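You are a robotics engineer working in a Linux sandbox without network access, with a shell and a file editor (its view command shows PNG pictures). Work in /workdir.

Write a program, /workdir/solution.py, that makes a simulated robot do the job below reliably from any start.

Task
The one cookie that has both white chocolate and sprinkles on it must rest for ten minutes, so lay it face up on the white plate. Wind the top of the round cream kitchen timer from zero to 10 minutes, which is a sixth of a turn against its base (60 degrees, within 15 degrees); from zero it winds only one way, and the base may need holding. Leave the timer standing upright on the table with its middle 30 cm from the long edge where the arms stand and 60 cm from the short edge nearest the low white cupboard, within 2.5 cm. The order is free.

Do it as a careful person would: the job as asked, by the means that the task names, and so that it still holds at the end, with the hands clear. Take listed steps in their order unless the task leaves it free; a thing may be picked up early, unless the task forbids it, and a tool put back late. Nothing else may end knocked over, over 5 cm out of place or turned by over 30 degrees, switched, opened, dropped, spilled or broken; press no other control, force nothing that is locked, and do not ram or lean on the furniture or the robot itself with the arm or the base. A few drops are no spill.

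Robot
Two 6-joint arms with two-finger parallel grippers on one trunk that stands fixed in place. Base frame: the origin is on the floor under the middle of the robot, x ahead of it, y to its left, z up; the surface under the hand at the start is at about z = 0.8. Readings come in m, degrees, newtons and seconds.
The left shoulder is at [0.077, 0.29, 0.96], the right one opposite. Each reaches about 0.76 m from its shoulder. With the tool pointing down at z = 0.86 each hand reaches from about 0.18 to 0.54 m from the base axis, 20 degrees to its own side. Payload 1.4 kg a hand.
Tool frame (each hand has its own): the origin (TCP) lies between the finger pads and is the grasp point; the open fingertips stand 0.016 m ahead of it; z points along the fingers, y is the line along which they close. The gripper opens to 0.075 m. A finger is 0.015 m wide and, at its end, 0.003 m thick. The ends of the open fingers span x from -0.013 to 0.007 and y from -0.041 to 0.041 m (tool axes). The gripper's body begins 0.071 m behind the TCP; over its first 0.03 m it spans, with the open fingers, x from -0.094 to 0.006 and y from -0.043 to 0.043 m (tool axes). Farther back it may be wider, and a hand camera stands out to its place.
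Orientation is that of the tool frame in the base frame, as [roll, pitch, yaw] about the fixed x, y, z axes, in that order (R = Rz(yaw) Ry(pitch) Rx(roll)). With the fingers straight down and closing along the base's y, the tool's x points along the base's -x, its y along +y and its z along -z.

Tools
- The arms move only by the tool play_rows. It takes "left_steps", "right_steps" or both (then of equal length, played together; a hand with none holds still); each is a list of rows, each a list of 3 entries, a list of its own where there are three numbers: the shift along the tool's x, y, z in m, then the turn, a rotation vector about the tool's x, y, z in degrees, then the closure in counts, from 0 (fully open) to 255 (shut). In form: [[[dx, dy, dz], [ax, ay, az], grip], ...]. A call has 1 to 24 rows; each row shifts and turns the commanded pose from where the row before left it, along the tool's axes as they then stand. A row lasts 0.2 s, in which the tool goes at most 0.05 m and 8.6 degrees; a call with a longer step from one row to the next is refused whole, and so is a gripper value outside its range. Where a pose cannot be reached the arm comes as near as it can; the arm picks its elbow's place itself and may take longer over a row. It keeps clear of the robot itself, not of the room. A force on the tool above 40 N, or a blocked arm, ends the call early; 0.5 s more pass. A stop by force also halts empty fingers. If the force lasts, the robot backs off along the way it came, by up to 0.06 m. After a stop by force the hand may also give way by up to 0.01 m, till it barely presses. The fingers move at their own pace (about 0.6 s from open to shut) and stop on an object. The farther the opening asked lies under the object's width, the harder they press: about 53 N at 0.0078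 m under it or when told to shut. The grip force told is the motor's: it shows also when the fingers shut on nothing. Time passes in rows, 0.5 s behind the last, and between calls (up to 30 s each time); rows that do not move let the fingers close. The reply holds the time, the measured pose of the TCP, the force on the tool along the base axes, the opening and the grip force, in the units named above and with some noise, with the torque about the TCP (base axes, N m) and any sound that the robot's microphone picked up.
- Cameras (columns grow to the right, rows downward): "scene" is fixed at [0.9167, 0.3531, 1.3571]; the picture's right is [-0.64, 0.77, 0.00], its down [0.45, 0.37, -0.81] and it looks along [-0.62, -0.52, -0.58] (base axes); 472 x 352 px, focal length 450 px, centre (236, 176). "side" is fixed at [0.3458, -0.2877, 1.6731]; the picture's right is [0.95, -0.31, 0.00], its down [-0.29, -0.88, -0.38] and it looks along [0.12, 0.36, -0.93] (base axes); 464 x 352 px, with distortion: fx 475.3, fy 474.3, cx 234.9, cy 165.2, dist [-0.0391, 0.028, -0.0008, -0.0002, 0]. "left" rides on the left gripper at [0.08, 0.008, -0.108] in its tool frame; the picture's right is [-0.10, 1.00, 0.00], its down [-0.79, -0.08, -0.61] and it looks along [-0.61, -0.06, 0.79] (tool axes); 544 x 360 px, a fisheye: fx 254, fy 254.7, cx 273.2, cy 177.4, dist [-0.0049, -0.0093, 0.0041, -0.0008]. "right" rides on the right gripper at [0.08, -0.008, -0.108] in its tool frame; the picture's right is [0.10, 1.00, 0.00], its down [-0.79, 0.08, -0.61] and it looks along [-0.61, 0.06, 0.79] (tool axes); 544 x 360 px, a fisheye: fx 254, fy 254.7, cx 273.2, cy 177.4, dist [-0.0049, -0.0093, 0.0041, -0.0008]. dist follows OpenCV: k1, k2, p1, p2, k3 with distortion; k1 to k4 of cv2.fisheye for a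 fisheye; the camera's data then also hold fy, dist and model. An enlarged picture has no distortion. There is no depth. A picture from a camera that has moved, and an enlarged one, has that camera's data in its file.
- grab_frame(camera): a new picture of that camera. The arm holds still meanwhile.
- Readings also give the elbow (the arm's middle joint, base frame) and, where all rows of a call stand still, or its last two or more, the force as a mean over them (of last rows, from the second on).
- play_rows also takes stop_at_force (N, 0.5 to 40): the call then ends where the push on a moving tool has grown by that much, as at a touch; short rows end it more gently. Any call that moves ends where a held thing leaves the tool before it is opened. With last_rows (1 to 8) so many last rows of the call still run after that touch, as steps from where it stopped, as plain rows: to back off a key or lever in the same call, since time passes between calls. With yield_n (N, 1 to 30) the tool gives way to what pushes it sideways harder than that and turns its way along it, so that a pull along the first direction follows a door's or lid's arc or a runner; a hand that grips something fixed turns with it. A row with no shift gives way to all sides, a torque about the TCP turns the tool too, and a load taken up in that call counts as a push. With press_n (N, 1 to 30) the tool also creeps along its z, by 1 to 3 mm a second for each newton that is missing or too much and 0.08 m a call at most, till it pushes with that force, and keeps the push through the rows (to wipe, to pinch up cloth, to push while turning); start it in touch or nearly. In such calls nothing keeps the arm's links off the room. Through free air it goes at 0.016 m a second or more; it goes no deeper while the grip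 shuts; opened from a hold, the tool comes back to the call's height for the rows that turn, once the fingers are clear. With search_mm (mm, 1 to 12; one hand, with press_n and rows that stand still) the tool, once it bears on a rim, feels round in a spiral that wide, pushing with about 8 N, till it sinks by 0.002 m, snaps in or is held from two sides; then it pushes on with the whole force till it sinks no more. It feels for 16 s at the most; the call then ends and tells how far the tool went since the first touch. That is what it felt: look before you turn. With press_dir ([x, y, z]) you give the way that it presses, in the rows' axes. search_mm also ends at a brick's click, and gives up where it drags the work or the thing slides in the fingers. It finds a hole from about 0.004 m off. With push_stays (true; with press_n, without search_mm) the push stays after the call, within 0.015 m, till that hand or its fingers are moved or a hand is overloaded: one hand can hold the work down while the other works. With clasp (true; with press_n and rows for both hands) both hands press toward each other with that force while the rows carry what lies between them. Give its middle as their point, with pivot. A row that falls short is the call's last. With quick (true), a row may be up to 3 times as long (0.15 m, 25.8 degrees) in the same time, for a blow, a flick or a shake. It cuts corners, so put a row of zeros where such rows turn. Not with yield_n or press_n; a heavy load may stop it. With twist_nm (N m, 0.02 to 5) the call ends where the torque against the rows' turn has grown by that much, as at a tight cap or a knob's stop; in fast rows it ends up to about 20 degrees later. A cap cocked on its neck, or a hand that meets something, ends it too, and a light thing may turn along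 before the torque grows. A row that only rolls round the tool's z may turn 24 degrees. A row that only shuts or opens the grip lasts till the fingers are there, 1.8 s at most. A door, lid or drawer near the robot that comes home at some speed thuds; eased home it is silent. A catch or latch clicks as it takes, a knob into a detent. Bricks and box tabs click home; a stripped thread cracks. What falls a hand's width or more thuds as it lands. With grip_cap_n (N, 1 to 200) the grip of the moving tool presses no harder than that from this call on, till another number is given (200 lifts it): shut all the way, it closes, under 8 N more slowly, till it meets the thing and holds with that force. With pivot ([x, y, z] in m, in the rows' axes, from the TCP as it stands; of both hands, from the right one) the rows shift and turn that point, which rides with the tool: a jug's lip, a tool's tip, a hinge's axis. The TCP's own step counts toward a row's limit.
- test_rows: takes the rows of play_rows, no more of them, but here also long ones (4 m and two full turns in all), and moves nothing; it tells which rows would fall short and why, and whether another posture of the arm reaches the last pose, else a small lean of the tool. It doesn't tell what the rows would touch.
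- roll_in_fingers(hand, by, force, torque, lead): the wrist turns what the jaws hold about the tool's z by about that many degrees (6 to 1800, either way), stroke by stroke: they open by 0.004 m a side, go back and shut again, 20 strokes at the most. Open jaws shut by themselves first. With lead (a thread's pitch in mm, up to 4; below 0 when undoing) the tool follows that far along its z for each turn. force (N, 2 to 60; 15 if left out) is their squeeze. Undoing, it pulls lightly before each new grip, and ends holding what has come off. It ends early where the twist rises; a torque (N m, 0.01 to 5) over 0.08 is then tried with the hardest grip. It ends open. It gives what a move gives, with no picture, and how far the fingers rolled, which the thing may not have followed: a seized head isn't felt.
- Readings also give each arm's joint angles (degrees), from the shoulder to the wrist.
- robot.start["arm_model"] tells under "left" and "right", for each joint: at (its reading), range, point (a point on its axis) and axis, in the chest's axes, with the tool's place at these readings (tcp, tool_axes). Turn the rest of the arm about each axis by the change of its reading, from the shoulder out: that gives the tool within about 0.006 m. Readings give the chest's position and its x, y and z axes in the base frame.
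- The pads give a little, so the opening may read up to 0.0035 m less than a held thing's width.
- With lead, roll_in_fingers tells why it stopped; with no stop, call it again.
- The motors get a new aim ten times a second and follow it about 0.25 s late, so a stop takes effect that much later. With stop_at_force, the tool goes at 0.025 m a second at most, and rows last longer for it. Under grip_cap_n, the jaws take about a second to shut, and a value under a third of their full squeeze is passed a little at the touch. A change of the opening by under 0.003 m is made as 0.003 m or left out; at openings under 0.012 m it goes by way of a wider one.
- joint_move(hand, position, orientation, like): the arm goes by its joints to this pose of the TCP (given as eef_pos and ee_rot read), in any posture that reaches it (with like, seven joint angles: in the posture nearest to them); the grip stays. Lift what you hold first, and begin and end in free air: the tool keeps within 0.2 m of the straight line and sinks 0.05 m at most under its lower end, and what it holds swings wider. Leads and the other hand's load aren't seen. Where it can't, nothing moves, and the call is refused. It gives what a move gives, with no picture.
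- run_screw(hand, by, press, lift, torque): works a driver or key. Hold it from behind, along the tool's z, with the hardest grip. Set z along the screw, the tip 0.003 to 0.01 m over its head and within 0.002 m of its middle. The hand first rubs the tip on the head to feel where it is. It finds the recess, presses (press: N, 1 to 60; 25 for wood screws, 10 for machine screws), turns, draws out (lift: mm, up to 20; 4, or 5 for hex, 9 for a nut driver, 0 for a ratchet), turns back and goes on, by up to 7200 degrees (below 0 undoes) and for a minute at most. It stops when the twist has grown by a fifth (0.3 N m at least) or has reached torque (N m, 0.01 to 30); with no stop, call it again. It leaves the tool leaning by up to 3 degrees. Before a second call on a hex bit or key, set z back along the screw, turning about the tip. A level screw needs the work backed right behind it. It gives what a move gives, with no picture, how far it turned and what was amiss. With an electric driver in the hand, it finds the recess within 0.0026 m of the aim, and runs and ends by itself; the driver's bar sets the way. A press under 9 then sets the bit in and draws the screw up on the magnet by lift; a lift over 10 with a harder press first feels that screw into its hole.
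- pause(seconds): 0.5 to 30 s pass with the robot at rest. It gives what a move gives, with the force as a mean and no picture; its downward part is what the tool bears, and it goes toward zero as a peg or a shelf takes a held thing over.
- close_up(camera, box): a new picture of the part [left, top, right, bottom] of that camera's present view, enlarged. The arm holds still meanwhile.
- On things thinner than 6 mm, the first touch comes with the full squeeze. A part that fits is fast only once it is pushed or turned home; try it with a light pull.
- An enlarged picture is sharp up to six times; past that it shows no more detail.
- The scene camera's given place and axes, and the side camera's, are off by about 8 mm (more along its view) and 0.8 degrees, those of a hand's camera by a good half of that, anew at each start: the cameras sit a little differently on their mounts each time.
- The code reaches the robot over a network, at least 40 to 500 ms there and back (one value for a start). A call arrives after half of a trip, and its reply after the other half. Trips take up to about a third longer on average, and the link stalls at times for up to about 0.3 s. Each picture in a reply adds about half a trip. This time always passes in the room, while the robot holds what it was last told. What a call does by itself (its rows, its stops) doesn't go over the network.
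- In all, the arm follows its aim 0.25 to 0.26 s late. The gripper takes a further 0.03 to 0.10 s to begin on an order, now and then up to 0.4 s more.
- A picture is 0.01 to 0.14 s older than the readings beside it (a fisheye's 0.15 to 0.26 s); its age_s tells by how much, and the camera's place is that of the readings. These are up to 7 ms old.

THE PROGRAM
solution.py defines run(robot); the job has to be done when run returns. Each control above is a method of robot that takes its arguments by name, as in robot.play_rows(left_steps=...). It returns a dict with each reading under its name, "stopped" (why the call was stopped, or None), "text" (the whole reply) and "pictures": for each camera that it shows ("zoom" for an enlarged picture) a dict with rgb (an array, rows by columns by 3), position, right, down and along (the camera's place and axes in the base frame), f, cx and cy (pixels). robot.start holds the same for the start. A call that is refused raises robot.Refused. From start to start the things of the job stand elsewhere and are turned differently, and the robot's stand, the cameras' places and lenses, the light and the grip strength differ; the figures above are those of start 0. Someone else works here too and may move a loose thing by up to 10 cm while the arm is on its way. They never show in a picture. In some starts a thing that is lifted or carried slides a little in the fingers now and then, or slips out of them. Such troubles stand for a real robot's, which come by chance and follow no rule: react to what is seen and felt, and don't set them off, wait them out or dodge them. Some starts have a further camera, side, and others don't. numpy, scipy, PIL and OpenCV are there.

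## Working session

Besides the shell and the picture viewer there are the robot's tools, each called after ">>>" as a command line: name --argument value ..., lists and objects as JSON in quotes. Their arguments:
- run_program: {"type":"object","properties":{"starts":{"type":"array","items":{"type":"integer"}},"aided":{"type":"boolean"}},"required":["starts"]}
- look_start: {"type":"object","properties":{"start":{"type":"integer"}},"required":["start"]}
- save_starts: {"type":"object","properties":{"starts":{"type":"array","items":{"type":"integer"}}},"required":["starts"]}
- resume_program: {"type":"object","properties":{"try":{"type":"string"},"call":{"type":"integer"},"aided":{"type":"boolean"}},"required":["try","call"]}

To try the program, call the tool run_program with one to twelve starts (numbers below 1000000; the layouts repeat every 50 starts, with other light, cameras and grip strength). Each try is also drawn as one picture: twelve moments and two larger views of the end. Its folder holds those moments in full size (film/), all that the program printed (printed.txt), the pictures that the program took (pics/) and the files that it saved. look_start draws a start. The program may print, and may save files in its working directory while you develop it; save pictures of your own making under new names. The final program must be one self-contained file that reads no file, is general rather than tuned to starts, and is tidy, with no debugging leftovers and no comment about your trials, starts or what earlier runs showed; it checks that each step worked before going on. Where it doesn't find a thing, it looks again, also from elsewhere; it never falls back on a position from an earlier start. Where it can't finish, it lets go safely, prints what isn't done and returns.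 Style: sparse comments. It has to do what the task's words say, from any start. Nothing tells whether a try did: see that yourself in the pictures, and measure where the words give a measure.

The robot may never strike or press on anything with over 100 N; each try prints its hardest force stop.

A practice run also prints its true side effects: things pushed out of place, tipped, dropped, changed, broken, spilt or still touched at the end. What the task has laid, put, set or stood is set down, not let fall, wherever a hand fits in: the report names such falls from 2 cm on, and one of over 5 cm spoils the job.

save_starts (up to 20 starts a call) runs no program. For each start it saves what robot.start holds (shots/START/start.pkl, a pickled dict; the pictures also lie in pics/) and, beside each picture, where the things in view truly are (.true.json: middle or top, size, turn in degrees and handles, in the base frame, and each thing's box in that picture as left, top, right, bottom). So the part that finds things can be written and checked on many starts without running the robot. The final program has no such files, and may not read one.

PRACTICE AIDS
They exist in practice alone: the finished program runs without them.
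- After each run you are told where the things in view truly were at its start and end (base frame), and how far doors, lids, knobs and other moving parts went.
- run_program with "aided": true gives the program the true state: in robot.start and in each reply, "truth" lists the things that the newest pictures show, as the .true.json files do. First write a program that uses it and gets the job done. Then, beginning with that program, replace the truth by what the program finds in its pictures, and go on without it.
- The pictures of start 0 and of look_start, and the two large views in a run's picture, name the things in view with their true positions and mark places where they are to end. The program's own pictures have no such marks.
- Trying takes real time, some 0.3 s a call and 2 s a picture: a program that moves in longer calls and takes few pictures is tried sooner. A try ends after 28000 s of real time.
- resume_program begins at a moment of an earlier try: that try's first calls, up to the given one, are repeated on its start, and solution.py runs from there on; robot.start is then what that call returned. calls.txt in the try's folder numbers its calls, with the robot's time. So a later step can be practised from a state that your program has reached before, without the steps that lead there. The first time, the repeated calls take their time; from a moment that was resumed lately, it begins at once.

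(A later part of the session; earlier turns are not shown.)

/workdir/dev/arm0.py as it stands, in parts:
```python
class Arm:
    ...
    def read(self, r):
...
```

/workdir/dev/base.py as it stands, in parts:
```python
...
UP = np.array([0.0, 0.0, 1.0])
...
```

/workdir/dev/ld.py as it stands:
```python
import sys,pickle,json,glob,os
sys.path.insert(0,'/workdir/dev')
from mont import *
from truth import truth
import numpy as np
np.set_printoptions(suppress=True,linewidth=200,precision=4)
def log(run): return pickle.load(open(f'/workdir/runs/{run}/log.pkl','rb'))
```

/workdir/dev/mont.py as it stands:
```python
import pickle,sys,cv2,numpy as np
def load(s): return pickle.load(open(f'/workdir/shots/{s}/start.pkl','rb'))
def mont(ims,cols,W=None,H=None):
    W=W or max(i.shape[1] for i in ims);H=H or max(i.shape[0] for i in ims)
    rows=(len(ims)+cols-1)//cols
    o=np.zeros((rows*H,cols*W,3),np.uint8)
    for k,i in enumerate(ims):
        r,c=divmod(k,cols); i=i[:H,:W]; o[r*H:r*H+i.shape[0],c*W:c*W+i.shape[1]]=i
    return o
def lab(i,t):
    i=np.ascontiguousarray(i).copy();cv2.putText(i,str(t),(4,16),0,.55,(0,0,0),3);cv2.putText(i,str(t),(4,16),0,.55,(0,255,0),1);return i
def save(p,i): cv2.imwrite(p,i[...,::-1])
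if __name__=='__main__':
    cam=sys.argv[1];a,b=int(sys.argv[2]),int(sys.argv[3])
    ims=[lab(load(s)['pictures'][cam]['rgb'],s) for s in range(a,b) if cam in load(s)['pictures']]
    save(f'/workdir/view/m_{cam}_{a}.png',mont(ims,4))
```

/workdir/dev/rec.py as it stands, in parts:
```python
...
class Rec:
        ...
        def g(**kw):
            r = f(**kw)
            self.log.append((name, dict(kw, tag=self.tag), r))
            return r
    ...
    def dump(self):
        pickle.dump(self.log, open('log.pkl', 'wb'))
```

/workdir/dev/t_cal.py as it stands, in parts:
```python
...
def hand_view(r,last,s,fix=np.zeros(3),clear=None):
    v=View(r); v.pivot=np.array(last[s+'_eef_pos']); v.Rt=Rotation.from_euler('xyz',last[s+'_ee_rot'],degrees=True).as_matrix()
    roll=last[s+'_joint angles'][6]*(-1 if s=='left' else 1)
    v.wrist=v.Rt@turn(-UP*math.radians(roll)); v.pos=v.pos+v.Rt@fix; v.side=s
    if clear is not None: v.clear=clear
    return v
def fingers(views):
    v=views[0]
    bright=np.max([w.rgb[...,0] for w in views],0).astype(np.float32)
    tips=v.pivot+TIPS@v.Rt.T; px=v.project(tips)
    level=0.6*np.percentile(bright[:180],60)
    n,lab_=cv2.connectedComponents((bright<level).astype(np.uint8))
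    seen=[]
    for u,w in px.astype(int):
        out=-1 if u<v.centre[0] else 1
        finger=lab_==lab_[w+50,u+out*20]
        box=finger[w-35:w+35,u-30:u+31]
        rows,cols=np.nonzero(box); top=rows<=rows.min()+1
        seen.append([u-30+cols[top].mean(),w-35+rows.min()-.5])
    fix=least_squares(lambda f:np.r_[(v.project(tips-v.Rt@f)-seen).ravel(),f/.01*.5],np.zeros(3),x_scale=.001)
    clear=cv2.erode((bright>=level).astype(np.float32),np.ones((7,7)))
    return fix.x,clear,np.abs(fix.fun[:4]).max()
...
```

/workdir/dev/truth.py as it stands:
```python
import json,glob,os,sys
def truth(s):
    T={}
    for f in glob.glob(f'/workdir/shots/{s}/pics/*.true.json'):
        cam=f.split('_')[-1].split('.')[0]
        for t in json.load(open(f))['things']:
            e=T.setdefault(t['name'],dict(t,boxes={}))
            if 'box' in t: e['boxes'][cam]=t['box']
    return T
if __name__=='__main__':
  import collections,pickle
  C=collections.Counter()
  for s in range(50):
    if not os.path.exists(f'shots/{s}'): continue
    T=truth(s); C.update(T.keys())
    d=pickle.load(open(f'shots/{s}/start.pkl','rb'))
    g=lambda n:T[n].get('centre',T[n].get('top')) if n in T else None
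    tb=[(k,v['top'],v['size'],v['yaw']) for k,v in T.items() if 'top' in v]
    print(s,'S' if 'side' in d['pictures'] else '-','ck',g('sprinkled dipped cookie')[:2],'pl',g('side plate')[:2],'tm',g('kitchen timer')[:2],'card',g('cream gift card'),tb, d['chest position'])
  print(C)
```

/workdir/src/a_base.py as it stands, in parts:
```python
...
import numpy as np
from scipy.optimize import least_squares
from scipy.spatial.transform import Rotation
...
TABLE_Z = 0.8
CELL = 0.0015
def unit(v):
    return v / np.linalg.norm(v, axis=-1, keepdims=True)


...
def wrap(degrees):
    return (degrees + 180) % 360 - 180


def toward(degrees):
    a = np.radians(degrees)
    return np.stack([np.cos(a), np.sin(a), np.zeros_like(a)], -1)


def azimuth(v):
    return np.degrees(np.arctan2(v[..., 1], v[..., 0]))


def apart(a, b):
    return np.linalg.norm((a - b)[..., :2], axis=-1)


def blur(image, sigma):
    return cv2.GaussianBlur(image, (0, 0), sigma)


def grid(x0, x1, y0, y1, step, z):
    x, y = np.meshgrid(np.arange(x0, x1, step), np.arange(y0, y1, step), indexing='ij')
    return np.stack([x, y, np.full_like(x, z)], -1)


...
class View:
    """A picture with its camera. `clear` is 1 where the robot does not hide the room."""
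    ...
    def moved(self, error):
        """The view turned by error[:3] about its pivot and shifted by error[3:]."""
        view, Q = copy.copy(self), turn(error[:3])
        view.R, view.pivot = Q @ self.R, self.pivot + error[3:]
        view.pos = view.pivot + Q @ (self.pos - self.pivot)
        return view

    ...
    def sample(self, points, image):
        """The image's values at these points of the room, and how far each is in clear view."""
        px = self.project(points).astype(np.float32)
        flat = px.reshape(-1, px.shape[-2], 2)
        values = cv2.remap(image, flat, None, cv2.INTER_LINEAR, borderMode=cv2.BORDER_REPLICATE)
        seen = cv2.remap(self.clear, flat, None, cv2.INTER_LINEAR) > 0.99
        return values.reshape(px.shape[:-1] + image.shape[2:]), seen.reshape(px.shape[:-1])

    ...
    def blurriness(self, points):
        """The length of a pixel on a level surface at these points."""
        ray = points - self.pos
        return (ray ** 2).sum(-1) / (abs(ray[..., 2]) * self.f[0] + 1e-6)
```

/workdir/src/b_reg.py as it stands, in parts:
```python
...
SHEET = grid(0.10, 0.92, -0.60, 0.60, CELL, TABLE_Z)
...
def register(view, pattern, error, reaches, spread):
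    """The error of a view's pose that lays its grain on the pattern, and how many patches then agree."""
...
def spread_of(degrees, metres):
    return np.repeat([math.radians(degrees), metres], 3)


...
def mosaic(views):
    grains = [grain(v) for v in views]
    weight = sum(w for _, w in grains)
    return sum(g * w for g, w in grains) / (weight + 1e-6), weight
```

```bash
cd /workdir; python - <<'E'
import re
s=open('dev/t_cal.py').read()
a=s.index("    n,lab_=cv2"); b=s.index("    fix=least")
s=s[:a]+'''    hand=(bright<level).astype(np.uint8); hand[:90]=0
    n,lab_=cv2.connectedComponents(hand)
    seen=[]
    mid=int(px[:,0].mean())
    for u in (mid-120,mid):
        box=lab_[:,u:u+120]
        rows,cols=np.nonzero(box==np.bincount(box[200:260][box[200:260]>0]).argmax()); top=rows<=rows.min()+1
        seen.append([u+cols[top].mean(),rows.min()-.5])
'''+s[b:]
open('dev/t_cal.py','w').write(s)
E
export OMP_NUM_THREADS=1 OPENBLAS_NUM_THREADS=1; python dev/t_cal.py 27
cat > dev/v3.py <<'E'
import sys; sys.path.insert(0,'/workdir/dev')
from t_cal import *
def cal(s):
    D,E,H=pickle.load(open(f'/workdir/view/cal{s}.pkl','rb')); V=[]
    for d in D: v=View.__new__(View); v.__dict__=d; V.append(v)
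    return V,E,H
if __name__=='__main__':
  ims=[]
  for s in sys.argv[1:]:
    V,E,H=cal(s); T=truth(int(s)); G=SHEET[::-1,::-1]
    acc=0;W=0
    for v in V[1:]:
        c,ok=v.sample(G,v.rgb.astype(np.float32)); w=ok/(v.blurriness(G)/CELL)**4; acc=acc+c*w[...,None]; W=W+w
    im=np.ascontiguousarray((acc/(W[...,None]+1e-9)).astype(np.uint8))
    P=lambda p:(int((G[0,0,1]-p[1])/CELL),int((G[0,0,0]-p[0])/CELL))
    t=T['pine work table']['top']; g=np.array(t)-[.24,.18,0]
    for y in np.arange(-.5,.5,.1): cv2.circle(im,P([g[0]-.3,y]),2,(255,0,0),-1)
    for x in np.arange(.3,.9,.1): cv2.circle(im,P([x,g[1]-.6]),2,(255,0,0),-1)
    cv2.circle(im,P(T['sprinkled dipped cookie']['centre']),19,(0,255,0),1)
    ims.append(lab(im,s))
  save('/workdir/view/o.png',mont(ims,2))
E
python dev/v3.py 6 14 27 8
```

```text
== 27
left [27, 142, 148, 145, 111] left [33, 138, 153, 157, 89] 144 150 108 fix [ 5.2 -7.1 -1.8] 0.34
right [102, 143, 154, 142, 57] right [74, 147, 154, 158, 67] 170 170 111 fix [-4.8 -2.4  5.1] 0.51
scene [-0.5 -0.6 -0. ] [-13.  -0. -18.] t 9.1 7.2
left [[0.1, 0.9, -1.2], [0.3, 1.1, -0.8], [0.4, 0.9, -1.0]] [[0.0, 2.0, 1.0], [-1.0, -0.0, 0.0], [2.0, -3.0, 3.0]]
right [[-0.1, -1.7, 0.6], [-0.4, -1.7, 0.2], [-0.5, -1.9, 0.3]] [[-0.0, 0.0, 1.0], [-1.0, 1.0, 3.0], [2.0, -0.0, 3.0]]
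```

View /workdir/view/o.png

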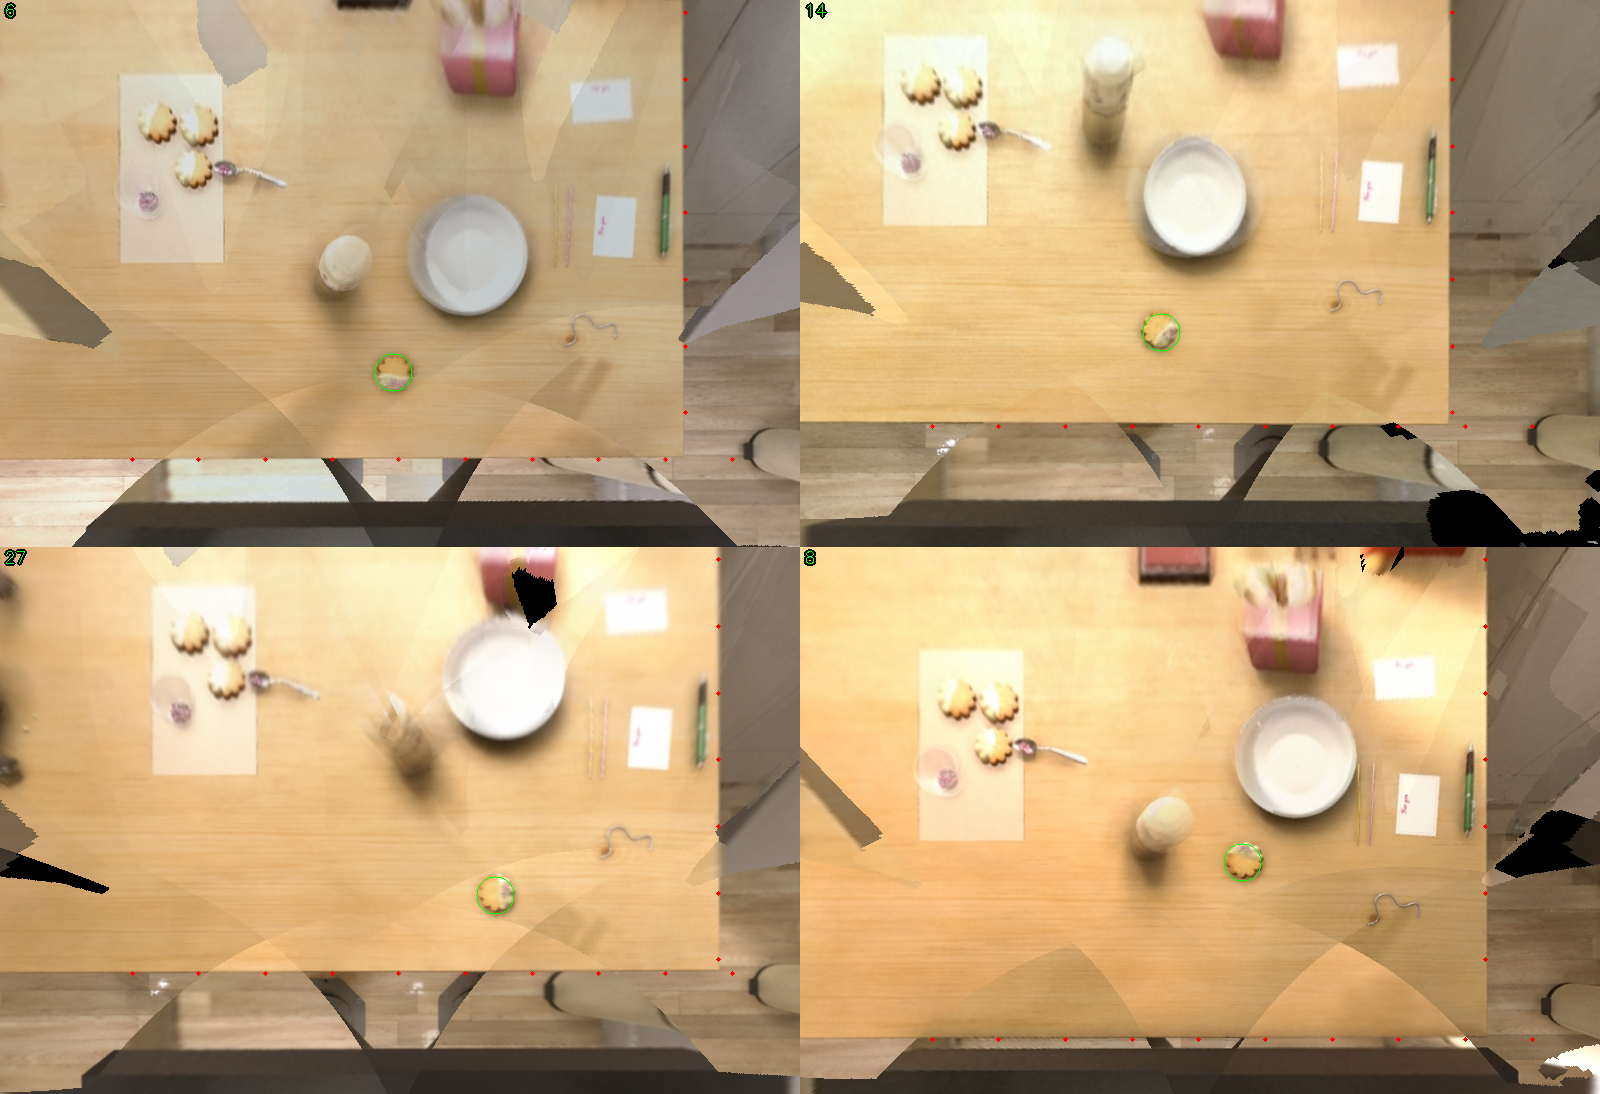

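```bash
cd /workdir; cat > dev/ds.py <<'E'
import sys; sys.path.insert(0,'/workdir/dev')
from v3 import *
STARTS=(2,4,5,6,8,9,10,14,23,27)
def later(s):
    """corrected views of the later pictures: list of (tag,cam,kind,view,truth)"""
    f=f'/workdir/view/later{s}.pkl'
    if os.path.exists(f):
        out=[]
        for t,c,n,d,T in pickle.load(open(f,'rb')): v=View.__new__(View); v.__dict__=d; out.append((t,c,n,v,T))
        return out
    V,E,H=cal(s); pat=mosaic(V); L=log(f'012_start{s}'); out=[]; T={}; last=L[0][2]
    for n,kw,r in L:
        if 'left_eef_pos' in r: last=r
        T=dict(T,**{t['name']:np.array(t['centre']) for t in r.get('truth',[]) if 'centre' in t})
        if n in('grab_frame','close_up') and kw['tag'] in('timer','cookie'):
            c=kw['camera']; p=list(r['pictures'].values())[0]
            if c=='scene': v=View(p).moved(E[0])
            elif c=='side': continue
            else:
                v=hand_view(p,last,c,H[c]['fix'],H[c]['clear'] if n=='grab_frame' else None)
                if n=='grab_frame':
                    v=v.moved(np.r_[v.wrist@H[c]['bend'],0,0,0]); e,k=register(v,pat,np.zeros(6),(14,5),spread_of(1,.003))
                    print(s,c,np.degrees(e[:3]).round(1),(e[3:]*1000).round(0),k)
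                else: v=v.moved(np.r_[v.wrist@H[c]['bend'],0,0,0])
                v=v.moved(e)
            out.append((kw['tag'],c,n,v,T))
    pickle.dump([(t,c,n,v.__dict__,T) for t,c,n,v,T in out],open(f,'wb'))
    return out
if __name__=='__main__':
    ims=[]
    for s in STARTS:
        for t,c,n,v,T in later(s):
            if t=='timer' and n=='close_up':
                p=T['kitchen timer']*[1,1,0]; a=azimuth(v.pos-p)+np.arange(-100,100,.5); z=np.arange(.866,.815,-.00027)
                G=p+toward(a)[None]*.031+UP*z[:,None,None]
                ims.append(lab(v.sample(G,v.rgb)[0],f'{s} {c}'))
    save('/workdir/view/o.png',mont(ims,4))
E
export OMP_NUM_THREADS=1 OPENBLAS_NUM_THREADS=1; python dev/ds.py
```

```text
2 left [0.6 0.8 0.4] [-3.  2.  1.] 130
2 left [ 0.4  0.1 -0. ] [-0.  2.  2.] 91
2 left [0.1 0.2 0.3] [-2.  0.  1.] 73
2 right [-0.1  0.1 -0.1] [ 3. -1. -0.] 162
2 right [-0.2  0.4  0. ] [ 3. -1. -2.] 83
4 left [ 0.3  0.2 -0. ] [-1.  3.  1.] 73
4 left [ 0.4  0.3 -0.1] [-2.  3.  0.] 47
4 left [-0.1  0.5  0.6] [-1.  1. -1.] 28
4 right [-0.5  0.3 -0.4] [-3.  0.  3.] 145
4 right [-1.1  0.4  0.1] [-3. -0.  6.] 86
5 left [-0.   0.4 -0.2] [-5. -2.  2.] 67
5 left [-0.1  0.4 -0.4] [-5. -2.  2.] 50
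5 left [ 0.4  0.  -0.2] [-0. -0. -1.] 0
5 right [ 0.1  0.2 -0.1] [-2. -0.  5.] 162
5 right [ 0.1  0.5 -0. ] [-2. -0.  6.] 97
6 left [0.2 0.1 0.1] [-1.  9. -6.] 160
6 left [0.2 0.3 0.1] [-1.  9. -6.] 91
6 left [ 0.7 -0.  -1. ] [ 0. 11. -5.] 91
6 right [-0.3 -0.  -0.2] [  5. -12.  -5.] 130
6 right [-0.8  0.8 -0.6] [ 3. -9. -7.] 30
8 left [0.2 0.2 0.3] [-1.  8. -3.] 155
8 left [0.3 0.2 0.1] [ 1.  7. -3.] 93
8 left [ 0.5 -0.1 -0.8] [ 0.  8. -4.] 72
8 right [-0.3  0.3 -0.7] [-4. -7.  1.] 152
8 right [-0.8  0.7 -0.3] [-3. -6. -0.] 67
9 left [-0.   0.2 -0.1] [-1.  1.  5.] 162
9 left [-0.   0.2 -0.1] [-0.  1.  5.] 96
9 left [-0.2  0.1  0.7] [-1. -3.  3.] 92
9 right [-0.1 -0.1 -0.1] [-1. -1.  4.] 145
9 right [-0.2  0.  -0.1] [-2. -1.  4.] 93
10 left [0.4 0.  0.3] [ 0.  7. -3.] 157
10 left [ 0.5 -0.1  0.2] [ 1.  7. -3.] 108
10 left [ 0.4 -0.  -0.5] [ 2.  6. -3.] 120
10 right [-0.3  0.1 -0.3] [ 1. -6. -2.] 109
10 right [-0.5  0.3 -0.2] [ 1. -6. -4.] 70
14 left [ 0.4 -0.5  0.1] [ 3. -1.  4.] 10
14 left [ 0.2 -0.5 -0.1] [1. 0. 1.] 6
14 left [0.2 0.6 0.9] [-3.  2.  3.] 2
14 right [-0.6 -0.1 -0.2] [ 7. -7. -7.] 135
14 right [-0.8 -0.1 -0.3] [ 7. -6. -9.] 67
23 left [-0.1  0.3  0.1] [-1.  1.  5.] 146
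23 left [-0.1  0.1 -0.2] [-1. -2.  6.] 101
23 left [-0.5 -0.2  0.7] [-3. -3.  4.] 81
23 right [-0.1  0.1 -0.2] [-1. -1.  0.] 145
23 right [-0.1  0.3 -0.1] [-2. -2. -0.] 70
27 left [0.3 0.  0.1] [-1.  4. -4.] 131
27 left [ 0.4  0.1 -0.1] [-1.  3. -4.] 95
27 left [ 1.   0.1 -0.5] [ 2.  3. -5.] 66
27 right [-0.1  0.   0.1] [-1. -2.  4.] 176
27 right [-0.2 -0.   0.1] [-2. -2.  4.] 101
```

View /workdir/view/o.png

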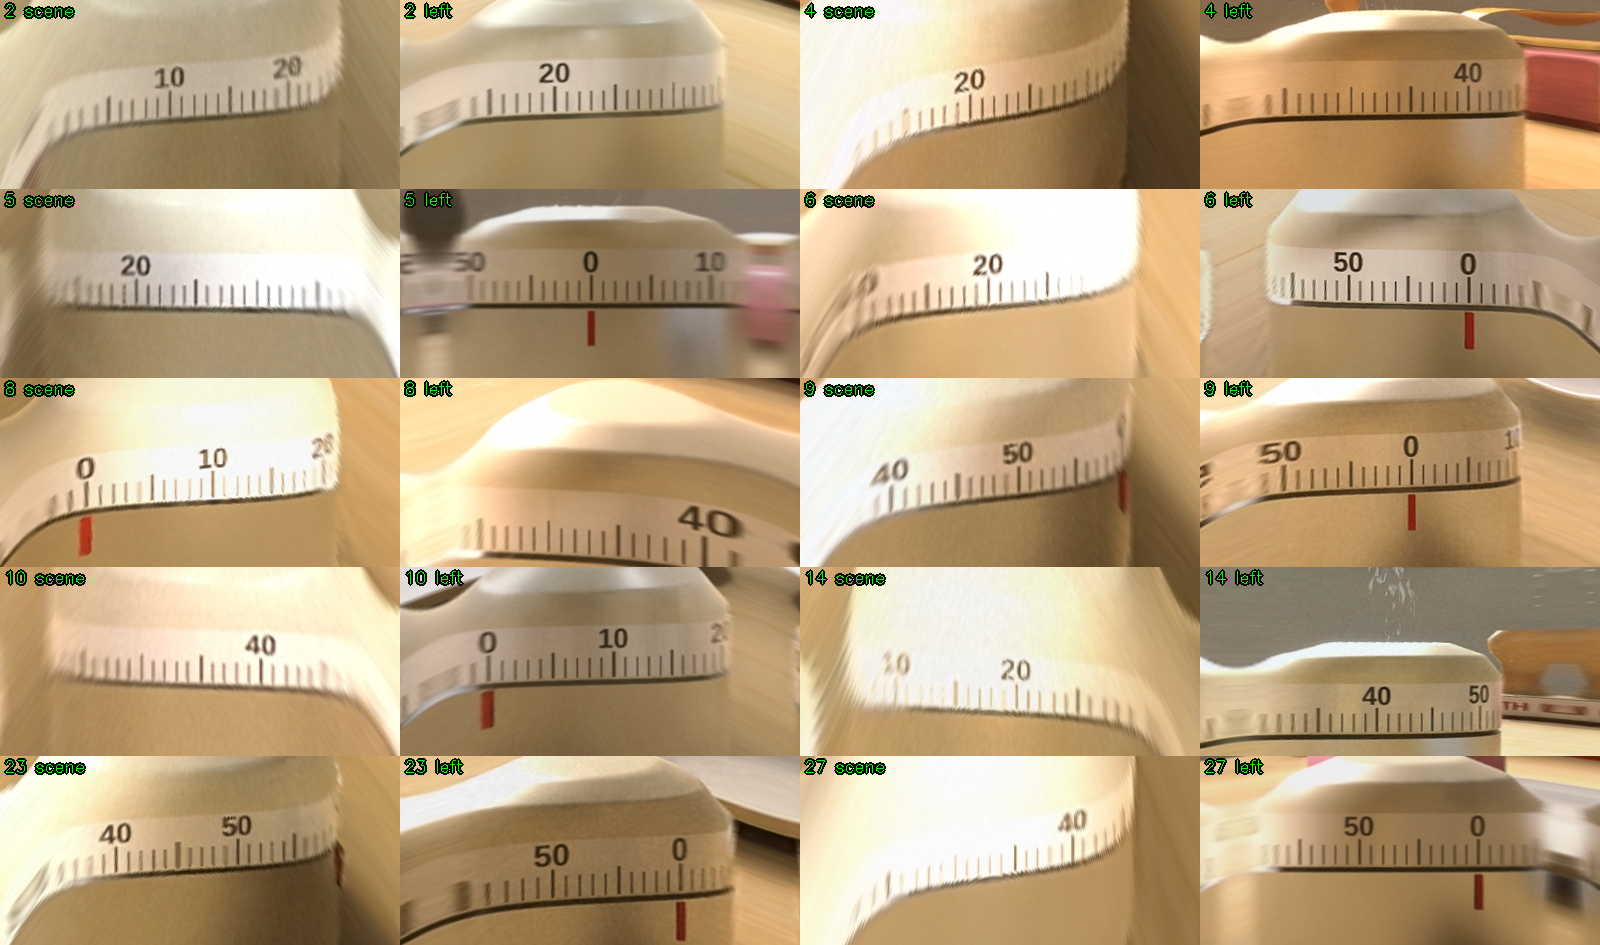

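```bash
cd /workdir; cat > dev/v4.py <<'E'
import sys; sys.path.insert(0,'/workdir/dev')
from ds import *
ims=[]
for s in STARTS:
    V=cal(s)[0]; T0=truth(s)
    row=[(v,T['sprinkled dipped cookie']) for t,c,n,v,T in later(s) if t=='cookie']
    p=np.array(T0['sprinkled dipped cookie']['centre'])
    row=[(V[0],p),(V[1],p),(V[4],p)]+row
    for v,p in row:
        G=grid(p[0]-.04,p[0]+.0399,p[1]-.04,p[1]+.0399,.0006,.804)
        ims.append(lab(v.sample(G,v.rgb)[0],s))
save('/workdir/view/o.png',mont(ims,12))
for n in ('sprinkled dipped cookie','kitchen timer','side plate'):
    bad=[]
    for s in range(40):
        b=truth(s)[n]['boxes'].get('scene'); H,W=load(s)['pictures']['scene']['rgb'].shape[:2]
        if b is None or b[0]<1 or b[1]<1 or b[2]>W-2 or b[3]>H-2: bad.append((s,b))
    print(n,bad)
E
python dev/v4.py
```

```text
sprinkled dipped cookie []
kitchen timer []
side plate []
```

View /workdir/view/o.png

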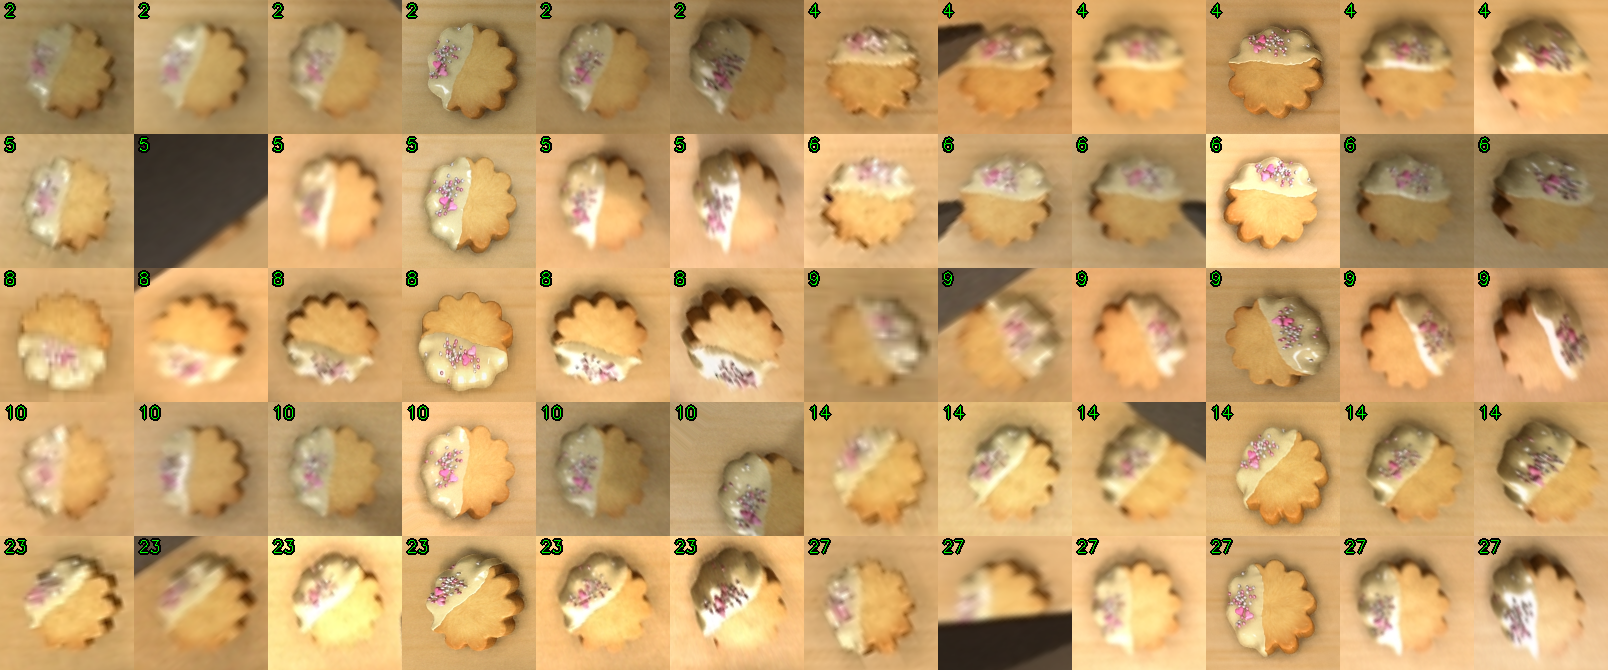

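```bash
cd /workdir; cat > src/c_find.py <<'E'


def logs(view):
    return np.log(view.rgb.astype(np.float32) + 12)


def paleness(view):
    """High on white and cream things, low on the wood, and much the same in light and shade."""
    return logs(view) @ np.float32([-1, 0, 1])


def pinkness(view):
    return logs(view) @ np.float32([1, -2, 1])


def table_edge(views, outward, span, depths):
    """The table's edge on this side, as (n, d) with n . p = d. The wood is more orange than what lies beyond."""
    best = (0, None, None)
    for slant in np.arange(-3, 3.1, 0.5):
        n, along = toward(outward + slant), toward(outward + slant + 90)
        d = np.arange(*depths, CELL)
        points = d[:, None, None] * n + np.arange(*span, 0.004)[:, None] * along + TABLE_Z * UP
        steps = []
        for view in views:
            pale, seen = view.sample(points, paleness(view))
            seen &= view.blurriness(points) < 0.005
            steps.append(np.ma.array(pale[4:] - pale[:-4], mask=~(seen[4:] & seen[:-4])))
        steps = np.ma.hstack(steps)
        profile = np.where(steps.count(1) > 40, np.ma.median(steps, 1).filled(0), 0)
        first = np.argmax(profile > max(0.04, 0.3 * profile.max()))
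        peak = first + profile[first:first + 6].argmax()
        best = max(best, (profile[peak], n, d[peak + 2]), key=lambda b: b[0])
    return best[1:] if best[0] > 0.04 else None


def radii(reach, step):
    k = np.arange(-round(reach / step), round(reach / step) + 1) * step
    return np.meshgrid(k, k, indexing='ij')


def mean_under(values, seen, shape):
    """The mean of the seen values under this shape about each cell; nan where too little is seen."""
    shape = shape.astype(np.float32) / shape.sum()
    share = cv2.filter2D(seen.astype(np.float32), -1, shape, borderType=cv2.BORDER_CONSTANT)
    total = cv2.filter2D(values * seen, -1, shape, borderType=cv2.BORDER_CONSTANT)
    return np.where(share > 0.5, total / np.maximum(share, 0.5), np.nan)


def peaks(score, points, least, gap):
    score, found = np.nan_to_num(score, nan=-9.0), []
    while score.max() > least and len(found) < 6:
        point = points.reshape(-1, 3)[score.argmax()]
        found.append(np.r_[point[:2], TABLE_Z])
        score[apart(points, point) < gap] = -9
    return found


def pale_discs(view, area, radius, height, least):
    """Places where a disc of this size, at this height, is paler than all that lies round it."""
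    step = radius / 14
    points = grid(*area, step, TABLE_Z + height)
    pale, seen = view.sample(points, paleness(view))
    x, y = radii(radius * 1.4, step)
    r, angle = np.hypot(x, y) / radius, np.degrees(np.arctan2(y, x))
    steps = []
    for way in range(0, 360, 45):
        sector = abs(wrap(angle - way)) < 30
        steps.append(mean_under(pale, seen, sector & (r > 0.6) & (r < 0.98))
                     - mean_under(pale, seen, sector & (r > 1.02) & (r < 1.4)))
    steps = np.sort(np.nan_to_num(steps), 0)
    return peaks(steps[1:6].mean(0), points, least, radius)


def scale_print():
    """The dial's scale, unrolled: rows of 0.5 mm from the top down, a column to each degree."""
    fine = np.zeros((200, 1440), np.float32)

    def row(height):
        return round((SCALE_TOP - height) * 1e4)

    fine[row(0.035):row(0.0338)] = 0.7
    for minute in range(60):
        fine[row(0.039 if minute % 5 else 0.0428):row(0.035), 24 * minute + 58 - 1440:][:, :4] = 0.7
    for minute in (0, 10, 20, 40, 50):
        text = cv2.putText(np.zeros((80, 140), np.uint8), str(minute), (10, 65), cv2.FONT_HERSHEY_SIMPLEX, 2, 255, 9)
        x, y, w, h = cv2.boundingRect(text)
        half = 15 * len(str(minute))
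        glyphs = cv2.resize(text[y:y + h, x:x + w], (2 * half, 52), interpolation=cv2.INTER_AREA)
        fine[row(0.0489):row(0.0437), 24 * minute + 60 - half:][:, :2 * half] = glyphs / 255
    fine = np.roll(fine, -58, 1)
    return blur(np.tile(cv2.resize(fine, (360, 40), interpolation=cv2.INTER_AREA), 2), 0.6)


TIMER_RADIUS = 0.031
SCALE_TOP = 0.051
SCALE = scale_print()


def ink(view, point):
    """How much darker than its surroundings each pixel is, at the size of print on a thing at this point."""
    per_mm = view.f[0] * 0.001 / np.linalg.norm(point - view.pos)
    grey = blur(view.rgb.astype(np.float32).mean(-1), 0.25 * per_mm)
    size = 2 * round(1.5 * per_mm) + 1
    paper = cv2.morphologyEx(grey, cv2.MORPH_CLOSE, cv2.getStructuringElement(cv2.MORPH_ELLIPSE, (size, size)))
    return np.sqrt(np.clip(1 - grey / (paper + 1), 0.01, 0.5))


def unroll(view, image, foot, angles, heights):
    return view.sample(foot + TIMER_RADIUS * toward(angles) + UP * heights[:, None, None], image)[0]


def fit_timer(view, guess, reach, sure_of_height):
    """Lays the printed scale on the picture. Gives the likeness, the timer's foot and the bearing of its zero."""
    marks = ink(view, guess)
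    angles = azimuth(view.pos - guess) + np.arange(-52, 53)

    def likeness(foot, play=0):
        heights = SCALE_TOP - 0.0005 * (np.arange(-play, 40 + play) + 0.5)
        strip = unroll(view, marks, foot, angles, heights)
        if not play:
            return cv2.matchTemplate(SCALE, strip, cv2.TM_CCOEFF_NORMED)[0, :360]
        return np.array([cv2.matchTemplate(SCALE[:, :464], strip[k:k + 40], cv2.TM_CCOEFF_NORMED).max()
                         for k in range(2 * play + 1)])

    def cost(foot):
        return -likeness(foot).max() + 0.01 * ((foot[2] - TABLE_Z) / sure_of_height) ** 2

    ray = unit(guess + UP * 0.04 - view.pos)
    across = unit(np.cross(ray, UP))
    rise = np.cross(across, ray) * ray[2] * 0 + UP
    trials = []
    level = np.linalg.norm(ray[:2])
    play = round((reach * abs(ray[2]) / level + sure_of_height) / 0.0005)
    for side in np.arange(-reach, reach + 1e-4, 0.002):
        scores = likeness(guess + across * side, play)
        trials.append((scores.max(), guess + across * side + UP * 0.0005 * (play - scores.argmax())))
    foot = max(trials, key=lambda t: t[0])[1]
    ray = unit(foot + UP * 0.04 - view.pos)
    foot = min((foot + ray * k for k in np.arange(-0.04, 0.04, 0.002)), key=cost)
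    simplex = foot + np.array([0 * UP, ray * 0.003, across * 0.002, UP * 0.0005])
    foot = minimize(cost, foot, method='Nelder-Mead', options=dict(initial_simplex=simplex, xatol=1e-4, fatol=1e-3)).x
    scores = likeness(foot)
    return scores.max(), foot, wrap(angles[0] - scores.argmax()), scores


def find_mark(view, foot):
    """The bearing of the red mark on the timer's base, if this picture shows it."""
    angles = azimuth(view.pos - foot) + np.arange(-70, 71)
    red = unroll(view, logs(view) @ np.float32([1, -1, 0]), foot, angles, np.arange(0.026, 0.0315, 0.0005))
    red = np.median(red, 0)
    stripe = red[6:-6] - np.maximum(red[:-12], red[12:])
    if stripe.max() > 0.2:
        near = slice(max(stripe.argmax() - 4, 0), stripe.argmax() + 5)
        return wrap(np.average(angles[6:-6][near], weights=stripe[near].clip(0)))
    return None
E
sed -i 's/from scipy.optimize import least_squares/from scipy.optimize import least_squares, minimize/' src/a_base.py
cat > dev/t_f1.py <<'E'
import sys; sys.path.insert(0,'/workdir/dev')
from ds import *
exec(open('/workdir/src/c_find.py').read())
save('/workdir/view/scale.png',cv2.resize((255-SCALE[:,:400]*255).astype(np.uint8),None,fx=3,fy=3)[...,None].repeat(3,-1))
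rng=np.random.default_rng(0)
for s in STARTS:
    V=cal(s)[0]; T=truth(s); g=np.array(T['pine work table']['top'])-[.24,.18,0]; t=time.time()
    a=table_edge(V,180,(-.35,.35),(-.42,-.12)); b=table_edge(V,-90,(.32,.75),(.25,.6))
    goal=np.linalg.solve([a[0][:2],b[0][:2]],[a[1]-.3,b[1]-.6])
    print(s,'goal err',((goal-g[:2])*1000).round(1),azimuth(a[0]).round(1),azimuth(b[0]).round(1),round(time.time()-t,1))
    for t_,c,n,v,T in later(s):
        if t_=='timer':
            p=T['kitchen timer']*[1,1,0]+UP*.8; t=time.time()
            sc,foot,zero,scores=fit_timer(v,p+np.r_[rng.uniform(-.007,.007,2),0],.014,.002 if c=='scene' else .004)
            k=scores.argmax(); far=abs(wrap(np.arange(360)-k))>4
            print('   ',c,n,round(sc,2),round(scores[far].max(),2),((foot-p)*1000).round(1),round(zero),find_mark(v,foot),round(time.time()-t,1))
E
export OMP_NUM_THREADS=1 OPENBLAS_NUM_THREADS=1; python dev/t_f1.py
```

```text
2 goal err [6.  0.5] 180.0 -90.0 1.8
    scene close_up 0.78 0.74 [ 1.3  0.  -0.2] 8 None 0.9
    left grab_frame 0.61 0.56 [ 3.9 -0.6 -2.5] -35 None 0.5
    left grab_frame 0.78 0.68 [-1.7  3.1  1.6] 8 None 0.5
    left close_up 0.87 0.76 [0.9 1.6 0.6] 8 None 0.5
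    left grab_frame 0.8 0.72 [1.1 0.7 0. ] 8 None 0.4Traceback (most recent call last):
  File "/workdir/dev/t_f1.py", line 7, in <module>
    V=cal(s)[0]; T=truth(s); g=np.array(T['pine work table']['top'])-[.24,.18,0]; t=time.time()
                                        ~^^^^^^^^^^^^^^^^^^^
KeyError: 'pine work table'
```

View /workdir/view/scale.png

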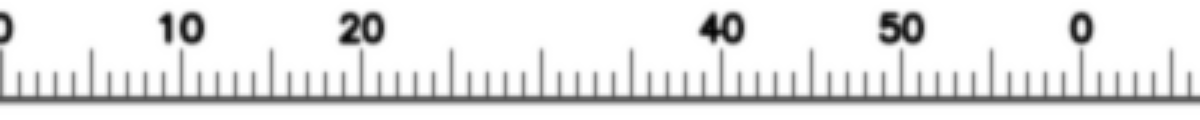

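```bash
cd /workdir; cat >> dev/ld.py <<'E'
def true_goal(T):
    if 'pine work table' in T: return np.array(T['pine work table']['top'])-[.24,.18,0]
    for n,p in (('cream gift card',(.58,-.375)),('sheet of baking paper',(.67,.294)),('gold twist tie',(.58,-.286))):
        if n in T: return np.r_[np.array(T[n]['centre'][:2])-p+[.53,.12],.8]
E
sed -i "s/g=np.array(T\['pine work table'\]\['top'\])-\[.24,.18,0\]/g=true_goal(T)/" dev/t_f1.py
python - <<'E'
import sys; sys.path.insert(0,'/workdir/dev')
from ld import *
for s in range(40):
    T=truth(s); g=true_goal(T); T.pop('pine work table',None); print(s,g[:2],(true_goal(T)-g)[:2],end=' | ')
E
export OMP_NUM_THREADS=1 OPENBLAS_NUM_THREADS=1; python dev/t_f1.py
```

```text
0 [0.53 0.12] [0. 0.] | 1 [0.53 0.12] [0. 0.] | 2 [0.48 0.12] [0. 0.] | 3 [0.48 0.17] [0. 0.] | 4 [0.53 0.17] [0. 0.] | 2 goal err [6.  0.5] 180.0 -90.0 1.4
    scene close_up 0.78 0.74 [ 1.3  0.  -0.2] 8 None 0.8
    left grab_frame 0.61 0.56 [ 3.9 -0.6 -2.5] -35 None 0.5
    left grab_frame 0.78 0.68 [-1.7  3.1  1.6] 8 None 0.5
    left close_up 0.87 0.76 [0.9 1.6 0.6] 8 None 0.5
    left grab_frame 0.8 0.72 [1.1 0.7 0. ] 8 None 0.4
4 goal err [ 1.  -0.2] 180.0 -91.0 1.5
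    scene close_up 0.75 0.65 [2.2 0.1 0.1] -49 None 0.8
    left grab_frame 0.75 0.7 [ 4.8 -1.2 -1.1] -27 None 0.4
    left grab_frame 0.77 0.74 [ 1.2 -0.4  0.3] -27 None 0.3
    left close_up 0.87 0.75 [ 1.7  1.2 -0. ] -48 None 0.3
    left grab_frame 0.78 0.77 [2.8 0.9 0.2] -48 None 0.3
5 goal err [ 2.  -2.1] 180.0 -90.5 1.4
    scene close_up 0.84 0.72 [ 0.8 -0.3  0.1] 156 None 0.8
    left grab_frame 0.77 0.74 [ 3.2 -1.8 -1.2] -25 155.94965082106103 0.3
    left grab_frame 0.77 0.71 [-14.9 -15.4  -1.8] -18 158.1985106428284 0.3
    left close_up 0.86 0.76 [-0.  -0.2  0.3] 157 157.0362406666851 0.3
    left grab_frame 0.34 0.33 [ 2.7 -9.5 -4.1] 10 None 0.3
6 goal err [2.5 1.5] 180.0 -90.0 1.4
    scene close_up 0.85 0.82 [-1.2 -1.1  0. ] -177 None 0.7
    left grab_frame 0.65 0.62 [-1.3 -0.6  0.1] -27 -176.93279206582395 0.5
    left grab_frame 0.72 0.71 [-1.8 -0.   0.6] -177 -176.63373309779132 0.6
    left close_up 0.86 0.79 [-0.3 -0.7 -0.1] -177 -176.35176320557878 0.5
    left grab_frame 0.72 0.72 [-0.8 -0.7 -0.1] -176 -176.40728540964275 0.5
8 goal err [ 1.5 -4.2] 180.0 -90.5 1.4
    scene close_up 0.85 0.8 [ 2.7 -2.3  0.7] -63 -63.64079380678399 0.7
    left grab_frame 0.74 0.68 [ 0.5 -1.1  1.5] -34 None 0.7
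    left grab_frame 0.44 0.38 [-5.7 -5.   3.7] -31 None 0.6
    left close_up 0.34 0.31 [24.9 -1.6 -1. ] -32 None 0.8
    left grab_frame 0.75 0.74 [ 4.2 -2.7 -0.6] -65 None 0.6
9 goal err [ 0.5 -0.6] 180.0 -90.5 2.1
    scene close_up 0.78 0.75 [2.4 1.2 0.4] 163 None 1.0
    left grab_frame 0.68 0.66 [ 5.2  0.2 -2.2] -23 163.1019690025501 0.7
    left grab_frame 0.26 0.24 [  0.8 -21.7   5.7] -44 None 0.6
    left close_up 0.86 0.82 [1.7 1.7 1.1] 162 162.33535188267297 0.6
    left grab_frame 0.69 0.66 [ 0.  -0.   1.5] 5 162.29202046124863 0.7
10 goal err [4.5 0.3] 180.0 -90.5 2.1
    scene close_up 0.82 0.7 [ 0.7 -0.1 -0.2] 87 None 0.9
    left grab_frame 0.63 0.61 [ 2.4 -0.7 -1.6] -40 None 0.8
    left grab_frame 0.72 0.71 [-0.1  1.6  0.9] 86 87.02915041441219 0.7
    left close_up 0.86 0.81 [0.5 1.  0.7] 86 85.4440520676294 0.6
    left grab_frame 0.71 0.7 [ 2.3 -0.3 -0.7] 85 None 0.6
14 goal err [2.  1.9] 180.0 -90.5 1.9
    scene close_up 0.8 0.78 [2.8 2.6 0.6] -82 None 1.3
    left grab_frame 0.67 0.66 [-3.4  4.3 -6.2] -15 None 0.6
    left grab_frame 0.28 0.26 [ -6.3 -11.7  -4.2] -22 None 0.5
    left close_up 0.24 0.23 [ 1.6  2.3 -3.8] -20 None 0.4
    left grab_frame 0.25 0.23 [16.7 -4.8 -2.2] 22 None 0.5
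23 goal err [1.  2.8] 180.0 -91.0 2.2
    scene close_up 0.82 0.77 [ 1.2 -0.1 -0.4] -167 None 1.1
    left grab_frame 0.67 0.63 [ 1.6  0.6 -0.3] -25 -166.6927884244626 0.7
    left grab_frame 0.72 0.66 [-8.1  8.1 -1.9] -28 -162.7233326991332 0.7
    left close_up 0.84 0.78 [-15.5  12.8   1.3] -163 -162.79285923070688 0.6
    left grab_frame 0.7 0.7 [-0.5  0.5  0.7] 16 -163.36943567334393 0.6
27 goal err [ 0.5 -1.9] 180.0 -89.5 2.0
    scene close_up 0.52 0.48 [11.8  4.4  0.1] -154 None 1.5
    left grab_frame 0.64 0.6 [ 4.7 -3.5 -2. ] -30 -171.29079880875895 0.8
    left grab_frame 0.73 0.72 [ 0.9 -0.4  0.5] -171 -170.57103352936963 0.6
    left close_up 0.85 0.8 [ 1.5 -1.   0.5] -172 -171.2979829833289 0.6
    left grab_frame 0.79 0.77 [ 4.8 -0.5 -0.4] 10 -170.29108066577305 0.5Traceback (most recent call last):
  File "<stdin>", line 4, in <module>
TypeError: unsupported operand type(s) for -: 'NoneType' and 'float'
```

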